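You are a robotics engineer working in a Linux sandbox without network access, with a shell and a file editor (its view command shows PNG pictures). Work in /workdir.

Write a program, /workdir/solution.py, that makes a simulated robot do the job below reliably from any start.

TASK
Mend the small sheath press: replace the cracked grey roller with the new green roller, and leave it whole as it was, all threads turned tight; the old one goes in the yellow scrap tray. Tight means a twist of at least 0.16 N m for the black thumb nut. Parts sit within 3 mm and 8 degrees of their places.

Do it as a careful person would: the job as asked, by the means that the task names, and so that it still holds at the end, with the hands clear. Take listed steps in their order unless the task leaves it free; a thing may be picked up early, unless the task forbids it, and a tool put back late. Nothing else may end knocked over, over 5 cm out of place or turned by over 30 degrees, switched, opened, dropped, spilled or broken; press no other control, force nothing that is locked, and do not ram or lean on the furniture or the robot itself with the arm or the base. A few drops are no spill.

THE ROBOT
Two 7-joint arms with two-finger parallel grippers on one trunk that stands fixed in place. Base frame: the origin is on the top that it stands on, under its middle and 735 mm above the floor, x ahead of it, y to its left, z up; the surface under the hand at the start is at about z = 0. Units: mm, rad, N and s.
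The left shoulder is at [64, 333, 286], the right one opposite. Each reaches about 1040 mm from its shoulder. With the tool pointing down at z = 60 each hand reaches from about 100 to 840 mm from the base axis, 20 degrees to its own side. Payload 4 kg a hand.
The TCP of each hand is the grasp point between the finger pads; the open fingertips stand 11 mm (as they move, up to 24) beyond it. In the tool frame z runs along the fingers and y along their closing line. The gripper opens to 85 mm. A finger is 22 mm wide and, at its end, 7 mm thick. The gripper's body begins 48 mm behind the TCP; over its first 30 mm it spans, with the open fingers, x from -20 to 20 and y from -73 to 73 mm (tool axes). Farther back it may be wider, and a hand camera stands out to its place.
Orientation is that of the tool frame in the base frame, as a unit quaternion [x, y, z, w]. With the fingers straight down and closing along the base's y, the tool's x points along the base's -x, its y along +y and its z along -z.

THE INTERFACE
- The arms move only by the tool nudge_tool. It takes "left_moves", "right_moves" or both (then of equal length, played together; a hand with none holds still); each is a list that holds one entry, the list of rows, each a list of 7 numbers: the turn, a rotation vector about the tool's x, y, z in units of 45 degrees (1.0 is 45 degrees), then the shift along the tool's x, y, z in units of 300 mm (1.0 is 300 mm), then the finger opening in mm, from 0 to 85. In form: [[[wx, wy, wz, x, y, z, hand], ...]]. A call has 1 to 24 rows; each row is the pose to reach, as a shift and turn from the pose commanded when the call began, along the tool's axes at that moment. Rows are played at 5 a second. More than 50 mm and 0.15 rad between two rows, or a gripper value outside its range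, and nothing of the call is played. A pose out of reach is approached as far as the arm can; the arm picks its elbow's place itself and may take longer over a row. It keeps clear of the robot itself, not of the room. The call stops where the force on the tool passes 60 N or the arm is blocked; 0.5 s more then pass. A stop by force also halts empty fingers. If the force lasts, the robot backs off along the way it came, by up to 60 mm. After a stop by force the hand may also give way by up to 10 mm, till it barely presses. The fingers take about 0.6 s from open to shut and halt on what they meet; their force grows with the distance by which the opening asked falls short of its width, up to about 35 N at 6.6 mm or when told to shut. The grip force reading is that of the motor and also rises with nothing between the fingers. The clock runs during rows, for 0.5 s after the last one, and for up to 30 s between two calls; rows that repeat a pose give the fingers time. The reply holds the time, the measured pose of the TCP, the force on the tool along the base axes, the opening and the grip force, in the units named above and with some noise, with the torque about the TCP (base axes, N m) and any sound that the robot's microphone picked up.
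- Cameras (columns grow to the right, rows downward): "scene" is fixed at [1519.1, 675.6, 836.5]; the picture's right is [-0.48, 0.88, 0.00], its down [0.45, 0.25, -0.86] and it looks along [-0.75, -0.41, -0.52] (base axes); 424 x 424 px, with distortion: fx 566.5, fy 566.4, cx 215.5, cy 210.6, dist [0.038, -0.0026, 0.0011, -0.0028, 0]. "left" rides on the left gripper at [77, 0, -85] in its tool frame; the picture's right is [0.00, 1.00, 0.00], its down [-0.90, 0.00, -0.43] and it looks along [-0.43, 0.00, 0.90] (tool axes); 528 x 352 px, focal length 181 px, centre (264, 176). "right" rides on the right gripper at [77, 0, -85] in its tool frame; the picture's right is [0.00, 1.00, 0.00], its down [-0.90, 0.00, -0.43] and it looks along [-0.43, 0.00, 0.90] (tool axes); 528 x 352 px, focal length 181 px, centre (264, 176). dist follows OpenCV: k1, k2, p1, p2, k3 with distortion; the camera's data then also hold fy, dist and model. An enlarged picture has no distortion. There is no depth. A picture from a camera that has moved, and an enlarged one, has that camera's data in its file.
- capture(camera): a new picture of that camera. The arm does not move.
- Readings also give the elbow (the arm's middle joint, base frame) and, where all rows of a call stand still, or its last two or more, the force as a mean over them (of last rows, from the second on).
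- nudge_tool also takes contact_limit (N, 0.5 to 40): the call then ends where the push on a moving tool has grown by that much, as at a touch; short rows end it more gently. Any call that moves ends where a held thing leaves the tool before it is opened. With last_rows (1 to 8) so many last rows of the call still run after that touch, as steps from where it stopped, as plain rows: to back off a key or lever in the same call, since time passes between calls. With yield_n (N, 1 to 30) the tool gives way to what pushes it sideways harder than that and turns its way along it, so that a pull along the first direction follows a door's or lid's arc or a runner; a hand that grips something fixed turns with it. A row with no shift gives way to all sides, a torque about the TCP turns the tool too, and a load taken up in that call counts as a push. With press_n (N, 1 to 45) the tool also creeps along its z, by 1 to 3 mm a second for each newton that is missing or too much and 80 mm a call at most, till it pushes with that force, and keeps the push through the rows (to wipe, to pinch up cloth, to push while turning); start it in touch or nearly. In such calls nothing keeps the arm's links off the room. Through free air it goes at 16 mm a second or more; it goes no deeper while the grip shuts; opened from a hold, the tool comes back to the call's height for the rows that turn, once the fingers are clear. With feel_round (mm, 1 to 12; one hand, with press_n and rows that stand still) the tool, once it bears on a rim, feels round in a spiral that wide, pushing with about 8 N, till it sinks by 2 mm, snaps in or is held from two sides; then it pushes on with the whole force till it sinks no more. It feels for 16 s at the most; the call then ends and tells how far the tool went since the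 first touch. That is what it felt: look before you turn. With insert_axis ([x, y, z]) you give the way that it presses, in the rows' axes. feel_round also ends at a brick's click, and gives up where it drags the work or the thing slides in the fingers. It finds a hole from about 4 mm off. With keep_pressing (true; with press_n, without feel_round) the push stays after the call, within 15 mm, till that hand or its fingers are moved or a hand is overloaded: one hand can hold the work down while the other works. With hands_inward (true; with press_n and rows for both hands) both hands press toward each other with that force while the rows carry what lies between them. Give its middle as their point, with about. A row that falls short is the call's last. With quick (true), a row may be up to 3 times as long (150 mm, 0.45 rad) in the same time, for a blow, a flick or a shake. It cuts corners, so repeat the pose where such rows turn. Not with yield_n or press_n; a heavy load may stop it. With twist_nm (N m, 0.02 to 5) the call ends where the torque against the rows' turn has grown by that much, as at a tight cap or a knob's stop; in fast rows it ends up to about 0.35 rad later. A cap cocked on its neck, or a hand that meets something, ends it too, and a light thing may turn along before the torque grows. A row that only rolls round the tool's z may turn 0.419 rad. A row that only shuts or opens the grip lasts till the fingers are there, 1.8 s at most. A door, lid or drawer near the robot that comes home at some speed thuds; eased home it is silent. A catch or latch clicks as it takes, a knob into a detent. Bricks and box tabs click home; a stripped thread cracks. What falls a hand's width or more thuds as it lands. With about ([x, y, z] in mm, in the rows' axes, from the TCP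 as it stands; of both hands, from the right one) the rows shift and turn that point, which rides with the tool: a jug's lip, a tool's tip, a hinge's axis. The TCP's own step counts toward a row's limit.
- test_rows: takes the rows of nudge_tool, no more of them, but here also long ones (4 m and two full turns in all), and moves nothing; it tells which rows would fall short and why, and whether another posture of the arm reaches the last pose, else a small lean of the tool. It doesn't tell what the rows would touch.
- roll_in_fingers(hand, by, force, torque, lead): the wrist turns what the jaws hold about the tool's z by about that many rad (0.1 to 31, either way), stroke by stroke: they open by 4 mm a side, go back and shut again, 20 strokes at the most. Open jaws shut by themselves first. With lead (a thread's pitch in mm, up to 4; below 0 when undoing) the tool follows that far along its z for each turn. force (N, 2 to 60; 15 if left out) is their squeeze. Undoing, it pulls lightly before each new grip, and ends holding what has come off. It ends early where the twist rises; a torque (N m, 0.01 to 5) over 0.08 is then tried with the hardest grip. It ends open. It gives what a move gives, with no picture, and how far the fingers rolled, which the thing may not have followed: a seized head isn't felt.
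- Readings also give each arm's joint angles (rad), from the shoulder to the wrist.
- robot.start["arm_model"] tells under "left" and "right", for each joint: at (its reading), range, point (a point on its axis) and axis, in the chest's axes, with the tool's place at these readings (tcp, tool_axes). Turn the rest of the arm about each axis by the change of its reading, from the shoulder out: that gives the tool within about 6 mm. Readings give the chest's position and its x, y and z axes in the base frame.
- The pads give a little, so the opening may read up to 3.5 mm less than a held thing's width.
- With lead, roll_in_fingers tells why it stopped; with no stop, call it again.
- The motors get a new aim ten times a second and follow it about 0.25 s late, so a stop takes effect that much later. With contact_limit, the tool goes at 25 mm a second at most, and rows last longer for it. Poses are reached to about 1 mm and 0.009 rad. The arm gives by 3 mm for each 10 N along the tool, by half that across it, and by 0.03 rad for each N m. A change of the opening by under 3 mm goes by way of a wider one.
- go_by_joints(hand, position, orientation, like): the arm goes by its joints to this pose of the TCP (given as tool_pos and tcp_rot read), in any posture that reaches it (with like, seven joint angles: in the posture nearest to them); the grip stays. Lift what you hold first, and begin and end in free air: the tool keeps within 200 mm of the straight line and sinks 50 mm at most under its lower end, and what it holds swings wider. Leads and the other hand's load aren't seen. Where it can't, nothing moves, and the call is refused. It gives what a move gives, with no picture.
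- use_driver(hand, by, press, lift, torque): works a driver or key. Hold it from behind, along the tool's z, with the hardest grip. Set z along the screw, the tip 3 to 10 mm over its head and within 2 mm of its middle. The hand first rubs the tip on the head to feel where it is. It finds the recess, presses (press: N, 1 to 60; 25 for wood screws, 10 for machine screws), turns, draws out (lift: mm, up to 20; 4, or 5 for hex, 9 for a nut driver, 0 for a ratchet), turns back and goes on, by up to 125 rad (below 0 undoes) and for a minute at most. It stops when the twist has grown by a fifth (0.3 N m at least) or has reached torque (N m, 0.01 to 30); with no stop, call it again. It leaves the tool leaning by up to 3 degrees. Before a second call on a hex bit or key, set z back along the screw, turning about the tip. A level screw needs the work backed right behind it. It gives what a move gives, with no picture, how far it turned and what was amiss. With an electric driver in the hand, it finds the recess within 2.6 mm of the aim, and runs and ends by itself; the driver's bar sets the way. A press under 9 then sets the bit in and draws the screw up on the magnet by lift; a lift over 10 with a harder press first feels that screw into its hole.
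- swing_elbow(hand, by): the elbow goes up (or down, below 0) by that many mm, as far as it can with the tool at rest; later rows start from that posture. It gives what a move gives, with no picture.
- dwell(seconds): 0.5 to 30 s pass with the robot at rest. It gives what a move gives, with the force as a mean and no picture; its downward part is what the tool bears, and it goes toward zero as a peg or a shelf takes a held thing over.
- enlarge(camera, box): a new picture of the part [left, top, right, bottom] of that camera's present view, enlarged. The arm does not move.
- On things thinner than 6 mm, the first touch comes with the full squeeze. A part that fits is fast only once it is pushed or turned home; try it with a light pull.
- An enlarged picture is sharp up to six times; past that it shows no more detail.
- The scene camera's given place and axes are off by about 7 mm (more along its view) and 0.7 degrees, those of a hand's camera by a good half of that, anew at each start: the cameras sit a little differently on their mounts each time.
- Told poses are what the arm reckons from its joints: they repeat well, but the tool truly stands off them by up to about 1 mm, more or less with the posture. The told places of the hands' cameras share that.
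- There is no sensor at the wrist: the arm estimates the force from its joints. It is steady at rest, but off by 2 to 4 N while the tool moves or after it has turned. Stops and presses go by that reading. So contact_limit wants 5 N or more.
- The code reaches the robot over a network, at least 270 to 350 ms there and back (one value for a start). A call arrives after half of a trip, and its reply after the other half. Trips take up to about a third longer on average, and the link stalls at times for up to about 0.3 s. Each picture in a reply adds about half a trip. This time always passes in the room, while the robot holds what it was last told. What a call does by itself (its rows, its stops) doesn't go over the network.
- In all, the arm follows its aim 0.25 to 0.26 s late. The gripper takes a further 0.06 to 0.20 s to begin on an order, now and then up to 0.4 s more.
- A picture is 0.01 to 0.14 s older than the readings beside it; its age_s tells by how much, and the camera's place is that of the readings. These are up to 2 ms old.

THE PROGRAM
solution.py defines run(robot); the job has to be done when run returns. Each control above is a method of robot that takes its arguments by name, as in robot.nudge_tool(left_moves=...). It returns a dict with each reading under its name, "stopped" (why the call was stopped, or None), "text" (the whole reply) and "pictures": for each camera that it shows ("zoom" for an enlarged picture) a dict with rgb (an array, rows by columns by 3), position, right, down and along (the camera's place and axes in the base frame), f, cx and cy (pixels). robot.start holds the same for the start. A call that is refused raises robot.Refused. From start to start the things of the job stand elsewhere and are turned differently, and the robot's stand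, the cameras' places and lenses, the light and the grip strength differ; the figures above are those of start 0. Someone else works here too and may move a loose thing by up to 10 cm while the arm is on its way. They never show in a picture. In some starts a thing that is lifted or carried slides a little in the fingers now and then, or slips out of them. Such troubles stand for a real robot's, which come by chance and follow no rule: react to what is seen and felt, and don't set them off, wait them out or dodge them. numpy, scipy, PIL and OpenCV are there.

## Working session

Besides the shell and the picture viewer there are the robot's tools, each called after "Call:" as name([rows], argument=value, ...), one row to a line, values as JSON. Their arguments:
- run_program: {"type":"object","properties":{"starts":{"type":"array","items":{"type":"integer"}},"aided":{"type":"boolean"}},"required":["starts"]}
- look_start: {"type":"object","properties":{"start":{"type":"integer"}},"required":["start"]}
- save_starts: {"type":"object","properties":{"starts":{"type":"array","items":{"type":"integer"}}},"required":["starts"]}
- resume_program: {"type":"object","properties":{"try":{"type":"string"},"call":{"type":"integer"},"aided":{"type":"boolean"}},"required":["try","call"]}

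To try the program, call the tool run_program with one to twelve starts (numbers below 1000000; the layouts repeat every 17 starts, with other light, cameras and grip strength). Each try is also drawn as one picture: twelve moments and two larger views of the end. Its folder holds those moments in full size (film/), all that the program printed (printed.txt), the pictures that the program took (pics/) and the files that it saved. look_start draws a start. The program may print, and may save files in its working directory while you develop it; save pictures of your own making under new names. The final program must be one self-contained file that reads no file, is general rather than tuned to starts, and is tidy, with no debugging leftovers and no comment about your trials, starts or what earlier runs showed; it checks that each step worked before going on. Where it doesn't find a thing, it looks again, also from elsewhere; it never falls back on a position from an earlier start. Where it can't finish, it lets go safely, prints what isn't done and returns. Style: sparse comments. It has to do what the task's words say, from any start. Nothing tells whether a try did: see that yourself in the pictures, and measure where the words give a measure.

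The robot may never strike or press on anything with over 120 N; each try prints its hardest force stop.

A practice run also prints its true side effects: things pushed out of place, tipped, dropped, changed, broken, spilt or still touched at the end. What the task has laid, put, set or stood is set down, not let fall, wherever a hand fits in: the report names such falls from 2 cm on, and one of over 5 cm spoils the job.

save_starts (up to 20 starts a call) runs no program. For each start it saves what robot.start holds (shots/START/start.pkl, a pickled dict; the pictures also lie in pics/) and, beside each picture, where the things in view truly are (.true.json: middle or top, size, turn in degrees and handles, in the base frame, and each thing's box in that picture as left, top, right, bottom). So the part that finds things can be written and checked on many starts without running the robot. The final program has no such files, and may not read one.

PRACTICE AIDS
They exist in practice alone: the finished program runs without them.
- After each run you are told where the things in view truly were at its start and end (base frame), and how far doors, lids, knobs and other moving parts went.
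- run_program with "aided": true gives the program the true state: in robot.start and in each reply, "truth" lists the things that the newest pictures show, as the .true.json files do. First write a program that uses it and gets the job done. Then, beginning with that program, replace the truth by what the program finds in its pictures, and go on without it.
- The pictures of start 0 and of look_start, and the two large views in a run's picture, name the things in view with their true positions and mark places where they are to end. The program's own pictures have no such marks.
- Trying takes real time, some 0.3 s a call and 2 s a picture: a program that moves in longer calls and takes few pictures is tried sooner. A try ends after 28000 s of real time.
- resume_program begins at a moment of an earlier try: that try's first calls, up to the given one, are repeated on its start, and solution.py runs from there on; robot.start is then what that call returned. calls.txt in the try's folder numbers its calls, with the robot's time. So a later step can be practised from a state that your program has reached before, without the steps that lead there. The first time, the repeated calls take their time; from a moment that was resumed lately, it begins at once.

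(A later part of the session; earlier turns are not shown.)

```bash
cd /workdir; cat src/h_handle.py
```

```text
class Handler(Lookout):
    """Picks things up and sets them down."""

    def fits(self, part, tool, width, room, margin=1.5):
        """Whether the hand, open by so much more than the width, can come to the tool's pose and shut on the part there."""
        obstacles = self.obstacles(part)
        way = [tool, tool @ shift(z=-15), tool @ shift(z=-35), hover(tool)]
        return (self.arm.reaches(way)
                and hand(round(width)).at(tool).clear_of(obstacles, 0.5)
                and all(hand(round(width + room)).at(pose).clear_of(obstacles[1:], margin)
                        and hand(round(width + room)).at(pose).clear_of([part], 1) for pose in way))

    @staticmethod
    def levelled(part):
        """The part's pose, set upright about the place of the grip if it leans only a little."""
        if angle(part.pose[:3, 2], Z) > (3 if part.size[0] > 100 else 7):
            return part.pose
        return turn_about(apply(part.pose, part.contact * Z), np.cross(part.pose[:3, 2], Z)) @ part.pose

    def grasps_for(self, part, most_regrasps=9):
        """The twins of the part's frame and the numbers of the grasps that may suit it where it lies, best first."""
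        twins = np.array(part.twins())
        tools = self.levelled(part) @ twins[:, None] @ part.grasps
        twin, grasp = np.nonzero((lean_of(tools) < MOST_LEAN) & (part.regrasps <= most_regrasps))
        tools = tools[twin, grasp]
        crank = Thing(CRANK_CIRCLE, self.press.pose).gap(tools[:, :3, 3] - 50 * tools[:, :3, 2])
        costs = part.costs[grasp] + self.awkward(tools) + 10 * abs(tools[:, 2, 1]) + (30 - crank).clip(0) / 10
        costs += np.clip(part.tries - 1, 0, 4) * CHANCE.random(len(costs))
        ground = min(part.points[:, 2].min() + 1, self.press.place[2])
        costs[lowest_of_hand(tools, part.width) < ground] = np.inf
        return [(twins[twin[k]], grasp[k]) for k in np.argsort(costs)[:np.isfinite(costs).sum()]]

    def plan_grasp(self, part):
        for (twin, grasp), room in itertools.product(self.grasps_for(part), (16, 8)):
            if self.fits(part, self.levelled(part) @ twin @ part.grasps[grasp], part.widths[grasp], room):
                return twin, part.grasps[grasp], part.widths[grasp], room
        raise Trouble(f'the {part.name} cannot be gripped where it lies')

    def approach(self, part):
        """Brings the open fingers round the part, and gives the grasp and the part's width there."""
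        for _ in range(5):
            twin, grasp, width, room = self.plan_grasp(part)
            self.arm.opening = round(width + room)
            planned = self.levelled(part) @ twin @ grasp
            self.travel(hover(planned))
            if not self.track(part):
                self.seek(part)
                continue
            tool = self.levelled(part) @ twin @ grasp
            if norm(tool[:3, 3] - planned[:3, 3]) < 6 and self.fits(part, raised(tool, 1), width, room, 0.5):
                part.pose = part.pose @ twin
                self.arm.move(tool @ shift(z=-35))
                if self.arm.probe(tool, 10) and norm(self.arm.pose[:3, 3] - tool[:3, 3]) > 3:
                    raise Trouble(f'the fingers met something at the {part.name}')
                return grasp, width
        raise Trouble(f'the {part.name} does not stay in its place')

    def grip(self, part):
        part.tries += 1
        grasp, width = self.approach(part)
        self.arm.grip(0)
        if abs(self.arm.width - width + 0.5) > 3:
            raise Trouble(f'the fingers missed the {part.name}')
        self.note_hold(part, grasp)

    def note_hold(self, part, grasp):
        self.held, self.hold, self.girth = part, inverse(grasp), self.arm.width

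    def pick(self, part):
        self.grip(part)
        self.lift()
        part.tries = 0
        self.insist_on_hold()

    def lift(self):
        """Lifts the held part clear: straight up if that way is free, or else back along the fingers."""
        arm, part, start = self.arm, self.held, self.arm.aim
        part.pose = arm.pose @ self.hold
        if self.over_press(part):
            goal = raised(arm.aim, max(part.mouth + 17 - self.on_press(part.pose)[2, 3], 20))
        else:
            goals = [self.lifted(raised(arm.aim, 35), 0), raised(arm.aim @ shift(z=-45), 8)]
            goal = max(goals, key=lambda goal: all(self.free(pose, -2) for pose in arm.path(arm.aim, goal, 10)))
        for force in (12, 20, 25):
            stopped = arm.probe(goal, force, 5)
            self.check_grip()
            if not stopped:
                return
        self.lower(start)
        self.let_go()
        raise Trouble(f'the {part.name} is stuck')

    def measure_hold(self):
        """Measures how the part sits in the fingers, and tells whether that could be seen."""
        part = self.held
        points = part.at(self.arm.pose @ self.hold).points
        views = [self.look(padded(points, 8))]
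        ahead = apply(inverse(self.arm.pose), points)[:, 0]
        if ahead.max() > 50:
            views.append(self.look(padded(points[ahead > min(ahead.max(), 105) - 35], 8)))
        tool, closing = views[0].tool, abs(self.hold[1, :3])
        slack = np.r_[3 - 2.6 * closing, 0.7 + 4.3 * closing] * (np.array(part.slack) > 0)
        for reach, leans, enough in ((4, [0], 0.65), (16, range(-60, 61, 5), GOOD_MATCH)):
            poses = [tool @ turn_about(part.depth * Z, np.radians(lean) * Y) @ self.hold for lean in leans]
            match, pose = views[0].refine(part, poses, grid(2, reach, 0, reach) @ tool[:3, :3].T, slack, [])
            if match > enough:
                part.pose = pose
                fit(views, [part], [slack], [], 1.5)
                self.hold = inverse(tool) @ part.pose
                return True
        return False

    def insist_on_hold(self):
        if not self.measure_hold():
            raise Trouble(f'the {self.held.name} does not sit in the fingers as it should')

    def tool_for(self, pose):
        return pose @ inverse(self.hold)

    def footprint(self, pose):
        """Points of the board's top, in the press's frame, that the held part and the fingers need."""
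        tips = apply(self.tool_for(pose), [[0, side * (self.girth / 2 + 14), 20] for side in (-1, 1)])
        points = apply(inverse(self.press.pose), np.r_[self.held.at(pose).points, tips])[:, :2]
        centre, size, yaw = cv2.minAreaRect(np.float32(points))
        return apply(shift(*centre) @ spin(Z, yaw), grid(4, *np.add(size, 16) / 2, 0))

    def looks_bare(self, pose, view):
        points = apply(self.press.pose, self.footprint(pose))
        others = self.obstacles(self.held)[1:] + [self.held.at(view.tool @ self.hold)]
        points = points[np.all([view.shown(points + offset, others) for offset in grid(6, 6, 6, 0)], axis=0)]
        return len(points) < 30 or np.mean(view.sample(view.colour_map('board'), points) < 0.2) < 0.06

    def room_at(self, pose):
        """Whether the held part can be set down so, leaving room to grip it better than now and to grip its neighbours."""
        part, tool = self.held.at(pose), self.tool_for(pose)
        loose = self.obstacles(part, wary=True)[1:]
        hands = [hand(round(other.width + 16)).at(other.pose @ other.grasp()) for other in self.others(part)[1:]
                 if other.seat is not None and angle(other.pose[:3, 2], Z) < 10 and not self.over_press(other)]
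        if not (part.clear_of(loose, 10) and part.clear_of(hands, 5) and self.arm.reaches(hover(tool))
                and hand(round(self.girth + 16)).at(tool).clear_of(loose, 7) and BOARD.gap(self.footprint(pose)).max() < 0.1):
            return False
        grasps = self.grasps_for(part, part.quarter_turns(pose))[:8]
        tools = [(pose @ twin @ part.grasps[grasp], part.widths[grasp]) for twin, grasp in grasps]
        return any(self.arm.strain(tool) < 2 and self.fits(part, raised(tool, 1), width, 16, 7) for tool, width in tools)

    def gaps_at(self, spots, height):
        points = apply(self.press.pose, np.c_[spots, np.full(len(spots), height)])
        return np.min([thing.gap(points) for thing in self.obstacles(self.held, wary=True)[1:]], axis=0)

    def free_spot(self, views):
        """A pose on the board for the held part, as nearly upright as the grip allows."""
        part, spots = self.held, grid(15, 600, 350)
        spots = part.spot + spots[np.argsort(norm(spots))]
        spots = spots[BOARD.gap(np.c_[spots, np.full(len(spots), -1)]) < 0]
        spots = spots[self.gaps_at(spots, 10) > 10 + part.size.min() / 2]
        yaws = np.array([spin(Z, yaw) for yaw in range(0, 360, 15)])
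        for rest in part.rests:
            low = lowest_of_hand(self.tool_for(rest), self.girth)
            if lean_of(self.tool_for(rest)) > MOST_LEAN + 5 or low < -4:
                continue
            for x, y in spots:
                poses = self.press.pose @ shift(x, y, max(0.5 - low, 0)) @ yaws @ rest
                tools = self.tool_for(poses)
                costs = np.where(self.arm.strain(tools) < 2, self.awkward(tools), np.inf)
                for best in np.argsort(costs)[:min(9, np.isfinite(costs).sum())]:
                    if self.room_at(poses[best]) and all(self.looks_bare(poses[best], view) for view in views):
                        return poses[best]
        raise Trouble(f'there is no room for the {part.name}')

    def park(self):
        """Sets the held part down on a bare place of the board."""
        views = []
        for _ in range(4):
            pose = self.free_spot(views)
            self.travel(hover(self.tool_for(pose)))
            views.append(self.look())
            if self.looks_bare(pose, views[-1]):
                break
        self.set_down(pose)

    def set_down(self, pose):
        self.travel(raised(self.tool_for(pose), 20))
        self.insist_on_hold()
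        tool = self.tool_for(pose)
        self.arm.move(raised(tool, 8))
        if self.lower(raised(tool, -1.5)) > 6:
            self.unknown_things.append(self.held.at(pose))
            raise Trouble(f'the {self.held.name} met something on its way down')
        self.let_go()

    def put_down_by_feel(self):
        """Sets down what the fingers hold, however it hangs, on the most open place of the board."""
        spots = grid(20, 300, 80) + [0, 40]
        tools = np.array([frame(self.on_board(*spot) + 20 * Z, self.facing) for spot in spots])
        for tool in tools[np.argsort(20 * self.arm.strain(tools) - self.gaps_at(spots, 30))]:
            if self.free(raised(tool, 150), 12) and hand(85).at(tool).clear_of(self.obstacles(self.held, wary=True)[1:], 5):
                self.travel(raised(tool, 150), lowest=270)
                self.lower(tool)
                return self.let_go()
        raise Trouble(f'there is no room for the {self.held.name}')

    def lower(self, tool):
        """Goes gently down to the pose, and tells by how much the tool stays above it."""
        for _ in range(4):
            before = self.arm.pose[2, 3]
            met = self.arm.probe(tool, 9, 3)
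            self.check_grip()
            if not met or before - self.arm.pose[2, 3] < 0.7:
                break
        return self.arm.pose[2, 3] - tool[2, 3]

    def let_go(self):
        part, self.held = self.held, None
        part.pose, part.sure = self.arm.pose @ self.hold, False
        self.arm.grip(min(self.girth + 12, 85))
        self.back_off()
        if angle(part.pose[:3, 2], Z) < 7 and not self.over_press(part):
            self.track(part)

    def back_off(self):
        clear = self.lifted(hover(self.arm.aim), 0)
        self.arm.probe(self.arm.aim @ shift(z=-25), 15, 5)
        self.arm.move(clear)

    def recover(self, attempt):
        """Empties the hand safely, lifts it clear and puts the arm's joints in order."""
        if self.held:
            self.check_grip()
            if not self.free(self.arm.aim, 12):
                self.lift()
            part = self.held
            if attempt < 3 and self.measure_hold():
                self.park()
            else:
                self.put_down_by_feel()
            part.sure = False
        elif not self.free(self.arm.aim, 15):
            self.arm.grip(min(max(self.arm.width, self.arm.opening) + 6, 85))
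            self.back_off()
        self.travel(self.lifted(self.arm.aim, 300))
        if self.arm.read('joint angles')[5] < 0 or abs(self.arm.read('joint angles')[4]) > 1.5:
            self.arm.go_by_joints(FIRST_LOOKS[0])
```

```bash
cd /workdir; cat src/a_head.py src/c_models.py src/e_arm.py
```

```text
import copy
import functools
import itertools

import cv2
import numpy as np
from scipy.spatial.transform import Rotation

X, Y, Z = np.eye(3)
CHANCE = np.random.default_rng(0)


def turn(vector):
    return Rotation.from_rotvec(vector).as_matrix()


def turn_vector(matrix):
    return Rotation.from_matrix(matrix).as_rotvec()


def frame(place=(0, 0, 0), axes=np.eye(3)):
    pose = np.eye(4)
    pose[:3, :3], pose[:3, 3] = axes, place
    return pose


def shift(x=0.0, y=0.0, z=0.0):
    return frame((x, y, z))


def spin(axis, degrees):
    return frame(axes=turn(axis * np.radians(degrees)))


def turn_about(point, vector):
    return frame(point, turn(vector)) @ frame(-np.asarray(point))


def raised(pose, by):
    return shift(z=by) @ pose


def inverse(pose):
    return np.linalg.inv(pose)


def apply(pose, points):
    return np.asarray(points) @ pose[:3, :3].T + pose[:3, 3]


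def norm(vectors):
    return np.linalg.norm(vectors, axis=-1)


def unit(vectors):
    return vectors / (norm(vectors)[..., None] + 1e-12)


def angle(a, b):
    return np.degrees(np.arccos(np.clip((unit(a) * unit(b)).sum(-1), -1, 1)))


def spread(low, high, step):
    count = max(int((high - low) / step), 1)
    return low + (high - low) * (np.arange(count) + 0.5) / count


def grid(step, *halves):
    axes = [np.arange(-(half // step), half // step + 1) * float(step) for half in halves]
    return np.stack(np.meshgrid(*axes), -1).reshape(-1, len(halves))


def padded(points, margin):
    return np.concatenate([points - margin, points + margin])


def sides(*span):
    return [np.multiply(span, sign) for sign in (-1, 1)]


def about(half):
    return -half, half



# The press's frame has its origin on the work board, x along the rollers and the feed table towards +y.
STUD_X, SLOT_X, STUD_TOP, FRAME_TOP = 115, 78, 172, 117.7
PRESS = (
    [Box(x, y, (12, FRAME_TOP), 'blue') for x in sides(72.2, 83.8) for y in sides(12, 31.8)]
    + [Box(x, y, (102, FRAME_TOP), 'blue') for x in sides(84.2, 104.2) for y in sides(22.3, 31.8)]
    + [Box(x, about(31.8), (102, FRAME_TOP), 'blue') for x in sides(104.2, 125.8)]
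    + [Box(about(109), about(49.8), (0, 12), 'blue'), Box(about(71), (24, 74), (74.6, 75.6), 'steel')]
    + [Rod(2, 4, (FRAME_TOP, STUD_TOP), at=(x, 0, 0), bevel=1) for x in about(STUD_X)]
    + [Rod(0, 20, about(66), 'steel', at=(0, 0, 56), bevel=1.5)]
)
FITTED_PARTS = (
    [Box(about(132), about(13), (151.5, 161.5), 'steel'), Rod(0, 20, about(66), 'grey', at=(0, 0, 96))]
    + [Rod(2, 14.6, (167, 178), 'black', at=(x, 0, 0)) for x in about(STUD_X)]
)
BOARD = Box((-415, 385), (-136, 199), (-12, 0), 'board')
GROUND = [BOARD, Box((-500, 600), (-300, 210), (-40, -12))]
CHOCKS_AND_AXLE = [Box(about(120), about(62), (0, 12)), Rod(0, 10, (-134, -84), at=(0, 0, 56))]
PEGS = [Box(x, y, (0, 22)) for x in ((278, 286), (306, 314)) for y in sides(73, 81)]
CRANK_CIRCLE = [Rod(0, 48, (-182, -126), at=(0, 0, 56))]
LEAFLET_EDGE = -150
LEAFLET = [Box((-220, 400), (LEAFLET_EDGE - 25 * k - 40, LEAFLET_EDGE - 25 * k), (90 * k - 12, 90 * k + 78)) for k in range(3)]
DOWN = spin(X, 180)
MOST_LEAN = 57


def fingertip(opening):
    return np.interp(opening, [0, 20, 30, 45, 60, 72, 85], [23.7, 23.8, 23.4, 21.6, 18.7, 15.5, 10.9])


@functools.lru_cache(None)
def hand(opening):
    half, tip = opening / 2, fingertip(opening)
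    boxes = [(about(11), y, (tip - 37.3, tip - 3)) for y in sides(half, half + 6.6)]
    boxes += [(about(8), y, (tip - 3, tip)) for y in sides(half, half + 6.6)]
    boxes += [(about(7.5), y, (tip - 37.3, tip - 8)) for y in sides(half + 6.6, half + 14)]
    boxes += [(about(14), y, (-48, tip - 36)) for y in sides(half + 3, half + 31)]
    boxes += [(about(20), about(73), (-80, -48)), (about(42), about(45), (-300, -62)), ((40, 100), about(25), (-120, -72))]
    return Thing([Box(*limits, sharp=False) for limits in boxes], np.eye(4))


def pad_seams(opening):
    half, tip = opening / 2, fingertip(opening)
    seams = []
    for sign in (-1, 1):
        inner, rubber, outer = sign * (half + np.array([0, 1.6, 6.6]))
        seams += [Seam((x, x), (y, y), (tip - 37.3, tip - 5)) for x, y in ((11, rubber), (11, outer), (-10.9, inner))]
        seams += [Seam(about(7), (inner, inner), (tip, tip)), Seam((11, 11), (rubber, outer), (tip - 37.3, tip - 37.3))]
    return seams


def lean_of(tools):
    return angle(tools[..., :3, 2], -Z)


def lowest_of_hand(tools, opening):
    up = tools[..., 2, :3]
    return tools[..., 2, 3] + np.min([np.minimum(up * box.low, up * box.high).sum(-1) for box in hand(round(opening)).shapes], axis=0)


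class Part(Thing):
    """A loose thing, which has its z up when it is upright.

    It is gripped along its y, where it is `width` wide, at the height `contact`, with the TCP `depth` short of that.
    On the way down to its seat it first meets the press with its origin at the height `mouth`."""

    width = thickness = contact = depth = offset = 0
    fitting_lean, turn_step = 12, 20
    slack = (3, 3, 1, 1.5, 1.5, 0)
    topples = [np.eye(4)]
    leans, alongs, asides, shallows, crosswise = range(-180, 180, 5), [0], range(-6, 7, 3), (-3, 0, 3), [0]

    def __init__(self, name, seat=None, spot=None, hint=(0, 0)):
        self.name, self.seat, self.spot = name, seat, spot
        self.pose, self.sure, self.hint, self.tries = None, False, hint, 0
        self.rests = [raised(pose, -self.at(pose).points[:, 2].min()) for pose in self.topples]
        choices = np.array(list(itertools.product(self.leans, self.alongs, self.asides, self.shallows, self.crosswise)))
        self.grasps = np.array([self.grasp(*choice) for choice in choices])
        self.widths = np.where(choices[:, 4], self.thickness, self.width)
        self.regrasps = np.full(len(choices), 4)
        for rest in reversed(self.rests):
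            tools = rest @ self.grasps
            self.regrasps[(lean_of(tools) < MOST_LEAN) & (lowest_of_hand(tools, self.width) > 0.5)] = 1 + self.quarter_turns(rest)
        self.regrasps[self.suits_fitting(self.grasps)] = 0
        self.costs = 10 * self.regrasps + abs(choices) @ [1 / 20, 1 / 14, 1 / 4, 1 / 3, 0]

    @staticmethod
    def quarter_turns(rest):
        return round(angle(rest[:3, 2], Z) / 90)

    def grasp(self, lean=0, along=0, aside=0, shallow=0, crosswise=0):
        """A pose of the tool in its frame."""
        return (shift(self.offset + along, 0, self.contact) @ spin(Z, crosswise) @ spin(Y, lean)
                @ shift(aside, 0, self.depth + shallow) @ DOWN)

    def suits_fitting(self, grasps):
        return (lean_of(grasps) < self.fitting_lean) & (abs(grasps[..., 1, 1]) > 0.9)

    def twins(self):
        """The changes of its frame that leave it looking the same."""
        return [np.eye(4), spin(Z, 180)]

    def guises(self):
        return [self.at(self.pose)]

    def level_poses(self):
        """The ways in which it may lie on level ground."""
        return [spin(Z, yaw) @ rest for rest in self.rests for yaw in range(0, 180, self.turn_step)]

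    def attitudes(self, slanted=0):
        """Its level poses and so many slanted ones for each, all round its present middle."""
        centred = frame(-self.at(np.eye(4)).middle)
        slants = [np.zeros(3)] + [None] * slanted
        return [frame(self.middle, turn(CHANCE.normal(0, 0.35, 3) if slant is None else slant) @ pose[:3, :3]) @ centred
                for pose in self.level_poses() for slant in slants]

    def way_in(self):
        """Its poses on the way to its seat, each with the height above it at which it counts as stuck."""
        return [(shift(z=self.mouth - self.seat[2, 3] + 5), 0), (shift(z=-1.5), 5.5)]


class Nut(Part):
    shapes = [Rod(2, 14.65, (-3, 8), 'black', bore=4), Rod(2, 9, (-8, -3), 'black', bore=4)]
    width, contact, depth, mouth = 29.5, 2.5, 16, STUD_TOP + 8
    topples = [spin(Y, tip) for tip in (0, 90, -90, 180)]
    pitch, thread_start = 1.25, 177.6
    threaded, tight = True, False

    def twins(self):
        return [spin(Z, yaw) for yaw in range(0, 360, 10)]

    def way_in(self):
        return [super().way_in()[0], (shift(z=self.thread_start - self.seat[2, 3] - 2), 6)]


class Spring(Part):
    shapes = [Rod(2, 10.8, about(10), 'red', bore=5, bevel=1)]
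    width, contact, depth, mouth = 21.6, 0, 17, 158.3
    topples, leans = Nut.topples[:3], range(-90, 91, 5)

    def twins(self):
        return [spin(X, flip) @ spin(Z, yaw) for flip in (0, 180) for yaw in range(0, 360, 10)]


class Bar(Part):
    shapes = [Box(about(132), about(13), about(4.9), 'steel')] + [Rod(2, 5.2, about(4.9), at=(x, 0, 0)) for x in about(STUD_X)]
    width, contact, depth, mouth = 26, 2.8, 18, STUD_TOP + 5
    slack, turn_step = (3, 3, 1, 2, 0.5, 2), 3
    leans, alongs, asides, shallows = range(-40, 41, 10), range(-80, 41, 20), [0], (0, 2)
    offset = 22  # This brings one of its holes under the camera.


class Block(Part):
    bare = (
        [Box(x, about(15.75), (5.15, 25.9), 'brass') for x in sides(7.1, 10.5)]
        + [Box(about(7.1), about(10.1), (0, 25.9), 'brass'), Rod(2, 3.5, (25.9, 42.3), 'brass')]
    )
    shapes = sprung = bare + [Rod(2, 11.3, (25.9, 46), 'red', sharp=False)]
    width, thickness, contact, depth, mouth = 31.8, 21.2, 20.2, 18, FRAME_TOP
    slack, turn_step = (3, 3, 1, 4, 4, 5), 15
    topples = Spring.topples + [spin(X, 90), spin(X, -90)]
    leans, asides, shallows, crosswise = range(-150, 151, 5), (-4, 0, 4), (-6, -3, 0, 3), (0, 90)
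    spring_seat = shift(z=36)

    def __init__(self, name, seat, spot):
        super().__init__(f'{name} block', seat, spot)
        self.spring = Spring(f'{name} spring', seat @ self.spring_seat, spot)

    def guises(self):
        guises = [self.at(self.pose), self.at(self.pose)]
        guises[0].shapes, guises[1].shapes = self.sprung, self.bare
        return guises

    def way_in(self):
        """It comes down leaning, hooks its lower flange round the post, and so gets its foot past the roller's shoulder."""
        out = np.sign(self.seat[0, 3])
        lean = turn_about(5 * Z, -out * np.radians(8) * Y)
        steps = ((-1.5, 17, 0), (-1.5, 4.5, 4.5), (1.5, 4, 3), (1, 1.5, 1.7))
        return [(shift(x * out, 0, z) @ lean, stuck) for x, z, stuck in steps] + [(shift(0.5 * out, 0, -1), 5)]


class Roller(Part):
    width, contact, depth, mouth = 40, 0, 14, FRAME_TOP + 10
    slack, turn_step, fitting_lean = (3, 3, 2, 0, 3, 3), 5, 32
    leans, alongs, asides, shallows = range(-45, 46, 5), range(-45, 46, 15), [0], (0, 3, 5)

    def __init__(self, colour, *places):
        self.shapes = [Rod(0, 19.9, about(66), colour, bevel=1.5), Rod(0, 13, about(71.2)), Rod(0, 9.9, about(83.5))]
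        super().__init__(f'{colour} roller', *places)

    def twins(self):
        return [twin @ spin(X, roll) for twin in super().twins() for roll in range(-45, 46, 3)]


class Tray(Part):
    shapes = (
        [Box(about(92), about(107), (0, 4), 'yellow', sharp=False)]
        + [Box(x, about(110), (0, 30), 'yellow') for x in sides(92, 95)]
        + [Box(about(95), y, (0, 30), 'yellow') for y in sides(107, 110)]
    )
    slack, turn_step, floor = (3, 3, 1, 1.5, 1.5, 5), 4, 4
    leans = asides = shallows = [0]


POSTURE = [0.5, 0.3, 0.5, 1.3, -0.2, 1.5, 0]


class Trouble(Exception):
    """A step has not worked."""


def between(start, end, roll, step):
    """Poses from start to end, for a last joint that begins at roll and is to end near the middle of its range."""
    change = start[:3, :3].T @ end[:3, :3]
    axis = np.cross(Z, change[:, 2])
    swing = unit(axis) * np.arctan2(norm(axis), change[2, 2])
    rest = turn(-swing) @ change
    twist = np.arctan2(rest[1, 0], rest[0, 0])
    if abs(twist) > 0.6:
        twist = (twist + roll + np.pi) % (2 * np.pi) - np.pi - roll
    way = end[:3, 3] - start[:3, 3]
    count = int(max(norm(way) / step, np.hypot(twist, norm(swing)) / 0.135)) + 1
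    return [frame(start[:3, 3] + way * k, start[:3, :3] @ turn(swing * k) @ turn(Z * twist * k))
            for k in np.arange(1, count + 1) / count]


class Arm:
    def __init__(self, robot, side, reading):
        self.robot, self.side = robot, side
        self.take_up(reading)
        self.opening = min(self.width, 85)
        model = robot.start['arm_model'][side]
        shoulder, elbow, wrist = np.array(model['point'])[[1, 3, 5]]
        self.shoulder = reading['chest position'] + shoulder @ np.array(reading['chest axes'])
        self.links = norm(elbow - shoulder), norm(wrist - elbow), norm(model['tcp'] - wrist)

    def read(self, name):
        return np.array(self.reading[f'{self.side}_{name}'], float)

    @property
    def pose(self):
        return frame(self.read('tool_pos'), Rotation.from_quat(self.read('tcp_rot')).as_matrix())

    @property
    def width(self):
        return float(self.read('grip_width'))

    def take_up(self, reading):
        """Goes on from a pose that the robot chose."""
        self.reading = reading
        self.aim, self.readings = self.pose, 1

    def strain(self, poses):
        """A cost for poses near the arm's limits, with the elbow up. It is infinite beyond them."""
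        upper, fore, tool = self.links
        along = poses[..., :3, 2]
        stretch = poses[..., :3, 3] - tool * along - self.shoulder
        length, out = norm(stretch), unit(stretch)
        slope = np.arccos(np.clip((fore ** 2 + length ** 2 - upper ** 2) / (2 * fore * length), -1, 1))[..., None]
        bend = angle(out * np.cos(slope) + unit(out * out[..., 2:] - Z) * np.sin(slope), along)
        spare = upper + fore - length
        cost = np.maximum(35 - spare, 0) / 8 + np.maximum(20 - bend, 0) / 10 + np.maximum(bend - 98, 0) / 5
        return np.where((length > 247) & (spare > 13) & (bend < 110), cost, np.inf)

    def reaches(self, poses):
        return np.isfinite(self.strain(np.asarray(poses))).all()

    def path(self, start, end, step):
        return between(start, end, self.read('joint angles')[6], step)

    def play(self, poses, **options):
        """Runs through the poses, and tells why it stopped short if it did."""
        for first in range(0, len(poses), 22):
            part = poses[first:first + 22]
            changes = [inverse(self.aim) @ pose for pose in part]
            rows = [[*turn_vector(change[:3, :3]) / (np.pi / 4), *change[:3, 3] / 300, self.opening] for change in changes]
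            self.reading = self.robot.nudge_tool(**{f'{self.side}_moves': [np.array(rows).tolist()]}, **options)
            stop = self.reading['stopped'] or 'out of reach' in self.reading['text'] and 'out of reach'
            if stop and "row's line" in stop:
                line = [pose for pair in zip([self.aim, *part], part) for pose in self.path(*pair, 0.2)]
                self.aim = min(line, key=lambda pose: norm(pose[:3, 3] - self.read('tool_pos')))
            elif stop:
                self.take_up(self.reading)
            else:
                self.aim = part[-1]
            if stop:
                return stop
        return None

    def sweep(self, poses):
        """Plays poses in free air, where the readings also tell what pose is being commanded."""
        stop = self.play(poses)
        if not stop:
            self.readings += 1
            error = inverse(self.aim) @ self.pose
            self.aim = self.aim @ frame(error[:3, 3] / self.readings, turn(turn_vector(error[:3, :3]) / self.readings))
        return stop

    def move(self, pose, step=40):
        stop = self.sweep(self.path(self.aim, pose, step))
        if stop:
            raise Trouble(f'a move was stopped ({stop})')

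    def home_in(self, pose):
        """Comes down to the pose in short steps, each of which makes up for the error of the last."""
        for height in (12, 8, 4, 0):
            self.move(raised(pose, height), 5)
            self.take_up(self.reading)

    def go_by_joints(self, pose):
        orientation = Rotation.from_matrix(pose[:3, :3]).as_quat().tolist()
        self.take_up(self.robot.go_by_joints(hand=self.side, position=pose[:3, 3].tolist(), orientation=orientation, like=POSTURE))

    def raise_elbow(self):
        if abs(self.read('joint angles')[2]) > 0.9:
            self.take_up(self.robot.swing_elbow(hand=self.side, by=300))

    def probe(self, pose, force, step=4):
        """Moves gently, and tells whether something was met."""
        return bool(self.play(self.path(self.aim, pose, step), contact_limit=force))

    def grip(self, opening):
        self.opening = opening
        self.play([self.aim])

    def roll(self, **settings):
        self.take_up(self.robot.roll_in_fingers(hand=self.side, **settings))
        stop = self.reading['stopped'] or ''
        self.opening = 0 if 'still held' in stop else self.width
        return stop

    def look(self, points=None):
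        """A view enlarged on the points, or of all that the camera shows."""
        size, middle = PICTURE, PICTURE / 2
        if points is not None:
            local = apply(inverse(self.pose @ LENS @ View.mount), points)
            pixels = (middle + FOCAL * local[:, :2] / np.maximum(local[:, 2:], 1)).clip(0, PICTURE)
            size = PICTURE * np.clip((np.ptp(pixels, axis=0) / PICTURE).max(), 1 / 6, 1)
            middle = ((pixels.min(0) + pixels.max(0)) / 2).clip(size / 2, PICTURE - size / 2)
        box = np.r_[middle - size / 2, middle + size / 2].round().astype(int).tolist()
        return View(self.robot.enlarge(camera=self.side, box=box)['pictures']['zoom'], self.width)
```

```bash
cd /workdir; cat src/f_cell.py src/g_sight.py; cat dev/x2.py; cat dev/x0.py; cat mkresume.py
```

```text
def hover(tool):
    return raised(tool @ shift(z=-35), 25)


class Cell:
    """The arm, what it knows of its work place, and how it gets about in it."""

    def __init__(self, robot):
        self.robot = robot
        self.arm = self.press = self.facing = None
        self.held = self.hold = self.girth = None
        self.unknown_things = []

    @property
    def parts(self):
        raise NotImplementedError

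    def on_press(self, pose):
        return inverse(self.press.pose) @ pose

    def on_board(self, x, y):
        return apply(self.press.pose, [x, y, 0])

    def over_press(self, part):
        x, y, z = apply(inverse(self.press.pose), part.points).T
        return ((abs(x) < 130) & (abs(y) < 32) & (z > 70)).any()

    def others(self, part=None):
        return [self.press] + [other for other in self.parts if other.pose is not None and other.name != (part and part.name)]

    def obstacles(self, part=None, wary=False):
        """The ground and all that stands on it. To be wary is to avoid also the places where something may be."""
        fixed = [GROUND, CHOCKS_AND_AXLE, PEGS, LEAFLET] + [CRANK_CIRCLE] * wary
        return [Thing(shapes, self.press.pose) for shapes in fixed] + self.others(part) + self.unknown_things * wary

    def awkward(self, tools):
        """A cost for leaning the tool, for turning the wrist far and for straining the arm."""
        yaw = angle(tools[..., :3, 0] * [1, 1, 0], self.facing[:, 0])
        return lean_of(tools) / 8 + yaw / 100 + np.where(yaw > 140, np.inf, 0) + self.arm.strain(tools)

    def free(self, tool, margin):
        if not self.arm.reaches(tool):
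            return False
        moving = [hand(round(max(self.arm.width, self.arm.opening))).at(tool)]
        if self.held:
            moving.append(self.held.at(tool @ self.hold))
        return all(thing.clear_of(self.obstacles(self.held, wary=margin > 4), margin) for thing in moving)

    def lifted(self, tool, height):
        """The pose raised to this height, and moved towards or from the shoulder as far as eases the arm."""
        tool = raised(tool, max(height - self.on_press(tool)[2, 3], 0))
        inward = unit((self.arm.shoulder - tool[:3, 3]) * [1, 1, 0])
        ways = np.arange(-120, 250, 5)
        poses = np.array([frame(inward * way) @ tool for way in ways])
        return poses[np.argmin(self.arm.strain(poses) + abs(ways) / 12)]

    def route(self, goal, lowest):
        """A way up, across and down, as low as is clear of everything."""
        arm = self.arm
        heights = [height for height in (0, 105, 140, 180, 210, 240, 270, 320) if height >= lowest]
        for (margin, least), height in itertools.product(((12, 2), (5, -2)), heights):
            start, end = self.lifted(arm.aim, height), self.lifted(goal, height)
            if not height:
                start, end = arm.aim, goal
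            if (all(self.free(pose, margin) for pose in [start] + arm.path(start, end, 15))
                    and all(self.free(pose, least) for pose in arm.path(arm.aim, start, 20) + arm.path(goal, end, 20))):
                legs = [leg for leg in ((arm.aim, start), (start, end), (end, goal)) if not np.allclose(*leg)]
                return [pose for leg in legs for pose in arm.path(*leg, 30 if self.held else 45)] or [goal]
        raise Trouble('there is no clear way')

    def travel(self, goal, lowest=105):
        self.arm.raise_elbow()
        for _ in range(3):
            far = norm((goal - self.arm.aim)[:2, 3]) > 30
            stop = self.arm.sweep(self.route(goal, lowest * far))
            self.check_grip()
            if not stop:
                return
            if norm(self.arm.read('ft_force')) > 15:
                break
        raise Trouble(f'a move was stopped ({stop})')

    def check_grip(self):
        part = self.held
        if part and self.arm.width < 4:
            part.pose, self.held = self.arm.pose @ self.hold, None
            self.lose(part)
            raise Trouble(f'the {part.name} has slipped out')
        if part and abs(self.arm.width - self.girth) > 5:
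            self.girth = self.arm.width
            raise Trouble(f'the {part.name} has turned in the fingers')

    def lose(self, part):
        part.pose, part.sure, part.hint = None, False, self.on_press(part.pose)[:2, 3]


FAIR_MATCH, GOOD_MATCH, SURE_MATCH = 0.35, 0.55, 0.78
FIRST_LOOKS = [frame(place) @ spin(Y, -15) @ DOWN for place in ((560, 200, 380), (520, 0, 400), (520, 420, 380))]
BOARD_LOOKS = ((300, 20), (120, 130), (-120, 130), (-300, 20), (-100, -80), (130, -80), (430, 20))


class Lookout(Cell):
    """Finds things with the left hand's camera."""

    def look(self, points=None):
        view = self.arm.look(points)
        if self.held:
            self.held.pose = view.tool @ self.hold
        return view

    def get_ready(self, fitted):
        """Takes the right hand out of the way, finds the press and calibrates the camera on it."""
        right = Arm(self.robot, 'right', self.robot.start)
        right.play(right.path(right.aim, shift(-40, -260, max(400 - right.aim[2, 3], 0)) @ right.aim, 40))
        self.arm = Arm(self.robot, 'left', right.reading)
        pads = []
        for pose in FIRST_LOOKS:
            self.arm.go_by_joints(pose)
            pads = pads or self.calibrate_on_pads()
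            if self.find_press() and self.measure_press(fitted, pads):
                return
        raise Trouble('the press was not found')

    def calibrate_on_pads(self):
        View.mount, pads = np.eye(4), []
        for opening in (45, 85):
            self.arm.grip(opening)
            self.arm.grip(opening)
            for sign in (-1, 1):
                pad = apply(self.arm.pose, [0, sign * (opening / 2 + 3), fingertip(opening) - 18])
                view = self.look(padded(pad[None], 22))
                view.hand = Thing(pad_seams(self.arm.width), view.tool)
                pads.append((view, view.hand))
        shifts = grid(1.5, 13.5, 13.5, 15)
        scores = sum(view.edge_scores(pad, shifts @ view.told[:3, :3].T, 1.5, []) for view, pad in pads)
        View.mount = frame(-shifts[scores.argmax()])
        fit([], [], [], [], 1.5, (3, 3, 3, 0.3, 0.3, 0.3), pads)
        return pads

    def find_press(self):
        view = self.look()
        whole = Thing(PRESS + FITTED_PARTS, shift(*view.tool[:2, 3], 12))
        shifts = view.likely(whole, grid(6, 330, 330, 0))
        if not len(shifts):
            return False
        for pose in guesses([view], whole, [whole.pose @ spin(Z, yaw) for yaw in range(0, 360, 6)], shifts, 6, [], 4, 18):
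            zoom = self.look(padded(whole.at(pose).points, 15))
            poses = [pose @ spin(Z, yaw + flip) for yaw in range(-6, 7, 2) for flip in (0, 180)]
            match, pose = zoom.refine(whole, poses, grid(2, 12, 12, 4), (3, 3, 3, 0, 0, 2), [])
            if match > GOOD_MATCH:
                self.press = Thing(PRESS, pose)
                outward = pose[:3, 0] @ (pose[:3, 3] - self.arm.shoulder) > 0
                self.facing = (pose @ spin(Z, 0 if outward else 180) @ DOWN)[:3, :3]
                return True
        return False

    def measure_press(self, fitted, pads):
        for part in fitted:
            part.pose = self.press.pose @ part.seat
        views = []
        for x, height, yaw in ((0, 280, 90), (0, 280, -90), (0, 280, 0), (STUD_X, 235, 0), (-STUD_X, 235, 0)):
            self.travel(frame(apply(self.press.pose, [x, 0, height]), turn(Z * np.radians(yaw)) @ self.facing))
            near = norm(self.press.points - apply(self.press.pose, [x, 0, 130])) < (60 if x else 200)
            views.append(self.look(padded(self.press.points[near], 25)))
        board = apply(self.press.pose, grid(10, 150, 130, 0) + [0, 50, 0])
        samples = [view.sample(view.rgb, board[view.shown(board, self.others())]) for view in views[:3]]
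        View.white = np.median(np.concatenate(samples), axis=0)
        clues = [part for part in fitted if isinstance(part, (Nut, Bar))]
        rest = [part for part in fitted if part not in clues]
        slacks = [(3, 3, 3, 0, 0, 2)] + [part.slack for part in clues]
        for reach in (3, 1):
            fit(views, [self.press, *clues], slacks, rest, reach, (1, 1, 1, 0.4, 0.4, 0.4), pads)
        for part in fitted:
            part.pose, part.sure = self.press.pose @ part.seat, True
        return min(view.match(self.press, fitted) for view in views) > FAIR_MATCH

    def sight_press(self, x):
        """The press's pose as it shows from where the hand now is, at its end towards x."""
        press, others = self.press.at(self.press.pose), self.others()[1:]
        local = skeleton(tuple(PRESS))
        view = self.look(padded(press.points[(local[:, 0] * np.sign(x) > 70) & (local[:, 2] > 100)], 5))
        fit([view], [press], [(1.5, 1.5, 0.2, 0, 0, 0.05)], others, 1.5)
        if view.match(press, others) < FAIR_MATCH:
            raise Trouble('the press is not where it was')
        return press.pose

    def vantage(self, point, distances, yaw=0, aside=0):
        """A free pose of the tool that shows the point, or None."""
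        axis = np.cross(unit((point - self.arm.shoulder) * [1, 1, 0]), Z)
        for distance in distances:
            poses = np.array([frame(point, turn(axis * np.radians(lean)) @ turn(Z * np.radians(yaw)) @ self.facing)
                              @ shift(aside, 0, -distance) for lean in range(-20, 61, 4)])
            costs = self.awkward(poses)
            for best in np.argsort(costs)[:3]:
                if np.isfinite(costs[best]) and self.free(poses[best], 15):
                    return poses[best]
        return None

    def viewpoint(self, part, views):
        """A pose from which the part is seen well, and from another side than in these views."""
        distances = 110 + 0.4 * part.size.max() + np.array([0, 60, 130])
        poses = [self.vantage(part.middle, distances, yaw, aside) for yaw in range(-90, 91, 45) for aside in (0, 60)]

        def worth(pose):
            eye = (pose @ LENS)[:3, 3]
            hidden = np.any([other.hides(eye, part.points) for other in self.others(part)], axis=0).mean()
            parallax = min([45] + [angle(eye - part.middle, view.eye - part.middle) for view in views])
            return parallax / 45 - 2 * hidden - norm(eye - part.middle) / 500 - self.awkward(pose) / 10

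        poses = [pose for pose in poses if pose is not None]
        if not poses:
            raise Trouble(f'the {part.name} cannot be looked at')
        return max(poses, key=worth)

    def track(self, part):
        """Measures the part where and as it is thought to lie, and tells whether it is there."""
        view = self.look(padded(part.points, 10))
        if view.shown(part.points, self.others(part)).mean() < 0.3:
            return part.sure
        match, pose = view.refine(part, [part.pose], grid(2, 8, 8, 0), part.slack, self.others(part))
        part.sure = match > GOOD_MATCH
        if part.sure:
            part.pose = pose
        return part.sure

    def credit(self, trial, views):
        """How well a part that lies so explains the views."""
        others, points = self.others(trial), trial.points
        sunk = -min(0, *(other.gap(points).min() for other in self.obstacles(trial)))
        matches = [view.match(trial, others) * min(1, 0.6 + view.shown(points, others).mean()) for view in views]
        return np.mean(matches) - np.ptp(matches) / 4 - max(sunk - 2.5, 0) / 20

    def survey(self, part, first=None):
        """Measures the part from two sides, however it lies about there, and tells whether it is there."""
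        views = [first] if first else []
        while len(views) < 2:
            self.travel(self.viewpoint(part, views))
            views.append(self.look(padded(part.points, 30)))
        others, found = self.others(part), []
        if not first:
            found += locate(views, part, [part.pose @ spin(axis, tilt) for axis in (X, Y) for tilt in (-9, 0, 9)], others, 3)
        if max((self.credit(trial, views) for trial in found), default=0) < SURE_MATCH:
            found += [trial for guise in part.guises() for trial in locate(views, guise, guise.attitudes(3), others, 5)]
        best = max(found, key=lambda trial: self.credit(trial, views))
        part.sure = self.credit(best, views) > GOOD_MATCH
        if part.sure:
            part.pose = max((best.pose @ twin for twin in part.twins()), key=lambda pose: pose[2, 2] - abs(pose[2, 1]))
            if isinstance(part, Block):
                self.check_spring(part, views)
        return part.sure

    def check_spring(self, block, views):
        """Sees whether the block still bears its spring."""
        spring = block.spring.at(block.pose @ block.spring_seat)
        others = [other for other in self.others(block) if other is not block.spring] + [Thing(Block.bare, block.pose)]
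        red = np.concatenate([view.sample(view.colour_map('red'), points) for view in views
                              for points in [view.surface(spring, others)[0]] if len(points)] + [np.ones(5)])
        block.shapes = Block.sprung if red.mean() > 0.4 else Block.bare
        if block.shapes is Block.sprung or block.spring.pose is None:
            block.spring.pose = spring.pose
            self.lose(block.spring)

    def places_near(self, point, step, others):
        """Places round the point, on the ground and on top of known things."""
        level = point + grid(step, 190, 190, 0)
        level = level[apply(inverse(self.press.pose), level)[:, 1] > LEAFLET_EDGE]
        heights = [((1 - thing.entry(point + 1e6 * Z, level).min(0)) * 1e6).clip(-20) for thing in [self.obstacles()[0], *others]]
        ground, top = heights[0], np.max(heights, axis=0)
        return np.concatenate([level + ground[:, None] * Z, (level + top[:, None] * Z)[top > ground]])

    def scan(self, part, point):
        """Searches the present view round the point for the part."""
        view, others = self.look(), self.others(part)
        step = 5 if isinstance(part, Tray) else 3
        poses = [frame(point, self.press.pose[:3, :3]) @ pose for pose in part.level_poses()]
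        shifts = self.places_near(point, step, others) - point
        shifts = view.likely(part.at(poses[0]), shifts[view.shown(part.at(poses[0]).middle + shifts, others)])
        sightings = []
        for pose in guesses([view], part, poses, shifts, step, [], 5, 12) if len(shifts) else []:
            trial = part.at(pose)
            zoom = self.look(padded(trial.points, 25))
            sightings.append((*zoom.refine(trial, trial.attitudes(), grid(2, 8, 8, 0), LOOSE, others), zoom))
            if sightings[-1][0] > SURE_MATCH:
                break
        try:
            for match, part.pose, zoom in sorted(sightings, key=lambda sighting: -sighting[0])[:3]:
                if match > FAIR_MATCH and self.survey(part, zoom):
                    break
        finally:
            part.pose = part.pose if part.sure else None
        return part.sure

    def seek(self, part):
        """Looks for the part, first where it was and then all over the board."""
        if not self.held:
            self.arm.opening = 85
        if part.pose is not None:
            if self.survey(part):
                return
            self.lose(part)
        looks = [(part.hint, yaw) for yaw in (0, 80, -80)]
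        looks += [(place, 0) for place in sorted(BOARD_LOOKS, key=lambda place: norm(np.subtract(place, part.hint)))]
        for place, yaw in looks:
            point = self.on_board(*place)
            pose = self.vantage(point, (220, 280, 170), yaw + 10 * CHANCE.normal())
            if pose is not None:
                self.travel(pose, lowest=210)
                if self.scan(part, point):
                    return
        raise Trouble(f'the {part.name} was not found')
def _brief(self, tag):
    self.look(padded(self.press.points, 5))
    T = _S['truth']
    f = lambda n: ' '.join(f"{x['centre'][1]-178.5:+.1f}/{x['tilt']}" for x in sorted([x for x in T if n in x['name']], key=lambda x: x['centre'][0]))
    _log('@@', f'{tag:10}', 'spr', f('spring'), ' blk', f('block'), ' bar', f('bar'), ' tool', self.on_press(self.arm.pose)[1:3, 3], self.arm.read('ft_force'))
    return np.sign(np.mean([x['centre'][1] - 178.5 for x in T if 'spring' in x['name']]) + 1e-3)
def _take(self, part):
    _nominal(self)
    self.track = lambda part: True
    self.grip(part); part.tries = 0
def _to(self, part, y, z, deg, pivot=0, n=3):
    self.arm.play([self.tool_for(self.press.pose @ part.seat @ shift(0, y, z) @ turn_about(pivot * Z, -np.radians(deg) * X))] * n)
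def _bad(self, s):
    _take(self, self.bar); _to(self, self.bar, 2.5 * s, -1.5, 4 * s); self.let_go()
def v1(self, s):
    _take(self, self.bar); _to(self, self.bar, 0, -2, 0); _to(self, self.bar, 4 * s, -2, 2 * s); _brief(self, ' held'); self.let_go()
def v2(self, s):
    _take(self, self.bar)
    for _ in range(2):
        _to(self, self.bar, -3 * s, 2, 0); _to(self, self.bar, -2 * s, -2.5, 0); _to(self, self.bar, 4 * s, -2.5, 0); _brief(self, ' held')
    self.let_go()
def v3(self, s):
    for block in self.blocks:
        _take(self, block); _to(self, block, 2 * s, 0, 1.5 * s); _brief(self, ' held'); self.let_go()
def _work(self):
    _nominal(self)
    self.travel(frame(self.on_board(0, 0) + 280 * Z, self.facing)); s = _brief(self, 'start')
    for k, v in enumerate(PLAN):
        if k: _bad(self, s); s = _brief(self, 'bad')
        v(self, -s); _brief(self, v.__name__)
        self.arm.reading = self.robot.dwell(seconds=25); s = _brief(self, 'LATER ' + v.__name__)
Repair.work = _work

def _show(self, tag):
    self.look(padded(self.press.points, 5))
    t = sorted([(x['centre'][0] > 580, x['centre'][2], ' '.join(f'{v:g}' for v in x['centre']), x['tilt']) for x in _S['truth'] if any(n in x['name'] for n in ['spring', 'block', 'bar', 'green'])])
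    _log('@@', tag, ' | '.join(f'{c} t{tl}' for _, _, c, tl in t))
def _wait(self, n, s=10):
    for _ in range(n):
        self.arm.reading = self.robot.dwell(seconds=s); _show(self, 'wait')
def _nominal(self):
    for p in [self.bar, *self.blocks, self.new, *self.nuts]:
        p.pose, p.sure = self.press.pose @ p.seat, True
def _settle(self, tool):
    for _ in range(4):
        self.arm.take_up(self.arm.reading)
        if norm((self.arm.pose - tool)[:2, 3]) < 0.4: break
        self.arm.probe(tool, 20, 2)
# mkresume.py RUN PKL [extra code]  -> dev/resume.py
import sys,pickle,glob,json,numpy as np
run,k=sys.argv[1],int(sys.argv[2])
d=pickle.load(open(glob.glob(f'/workdir/runs/{run}*/v{k:04d}.pkl')[0],'rb'))
am=pickle.load(open(sorted(glob.glob('/workdir/shots/*/start.pkl'))[0],'rb'))['arm_model']
L=lambda a: None if a is None else np.array(a).tolist()
am=json.loads(json.dumps(am,default=L))
D=json.loads(json.dumps({k:d[k] for k in ('mount','white','press','parts','threaded','tight','laid','bare','hints','held','hold')},default=L))
open('/workdir/dev/resume.py','w').write(f'''
_D={D!r}
_AM={am!r}
def _ready(self,fitted):
    self.robot.start.setdefault('arm_model',_AM)
    self.arm=Arm(self.robot,'left',self.robot.start)
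    View.mount=np.array(_D['mount']); View.white=np.array(_D['white'])
    self.press=Thing(PRESS,np.array(_D['press']))
    self.facing=(self.press.pose@DOWN)[:3,:3]
    for b,bare in zip(self.blocks,_D['bare']):
        if bare: b.shapes=Block.bare
    for n,a,b in zip(self.nuts,_D['threaded'],_D['tight']): n.threaded,n.tight=a,b
    self.laid_in_tray=_D['laid']
    for p in self.parts:
        p.hint=_D['hints'][p.name]
        if _D['parts'].get(p.name) is not None: p.pose=np.array(_D['parts'][p.name]); p.sure=True
        if p.name==_D['held']: self.held,self.hold,self.girth=p,np.array(_D['hold']),self.arm.width; self.arm.opening=0
    {sys.argv[3] if len(sys.argv)>3 else ''}
Repair.get_ready=_ready
''')
```

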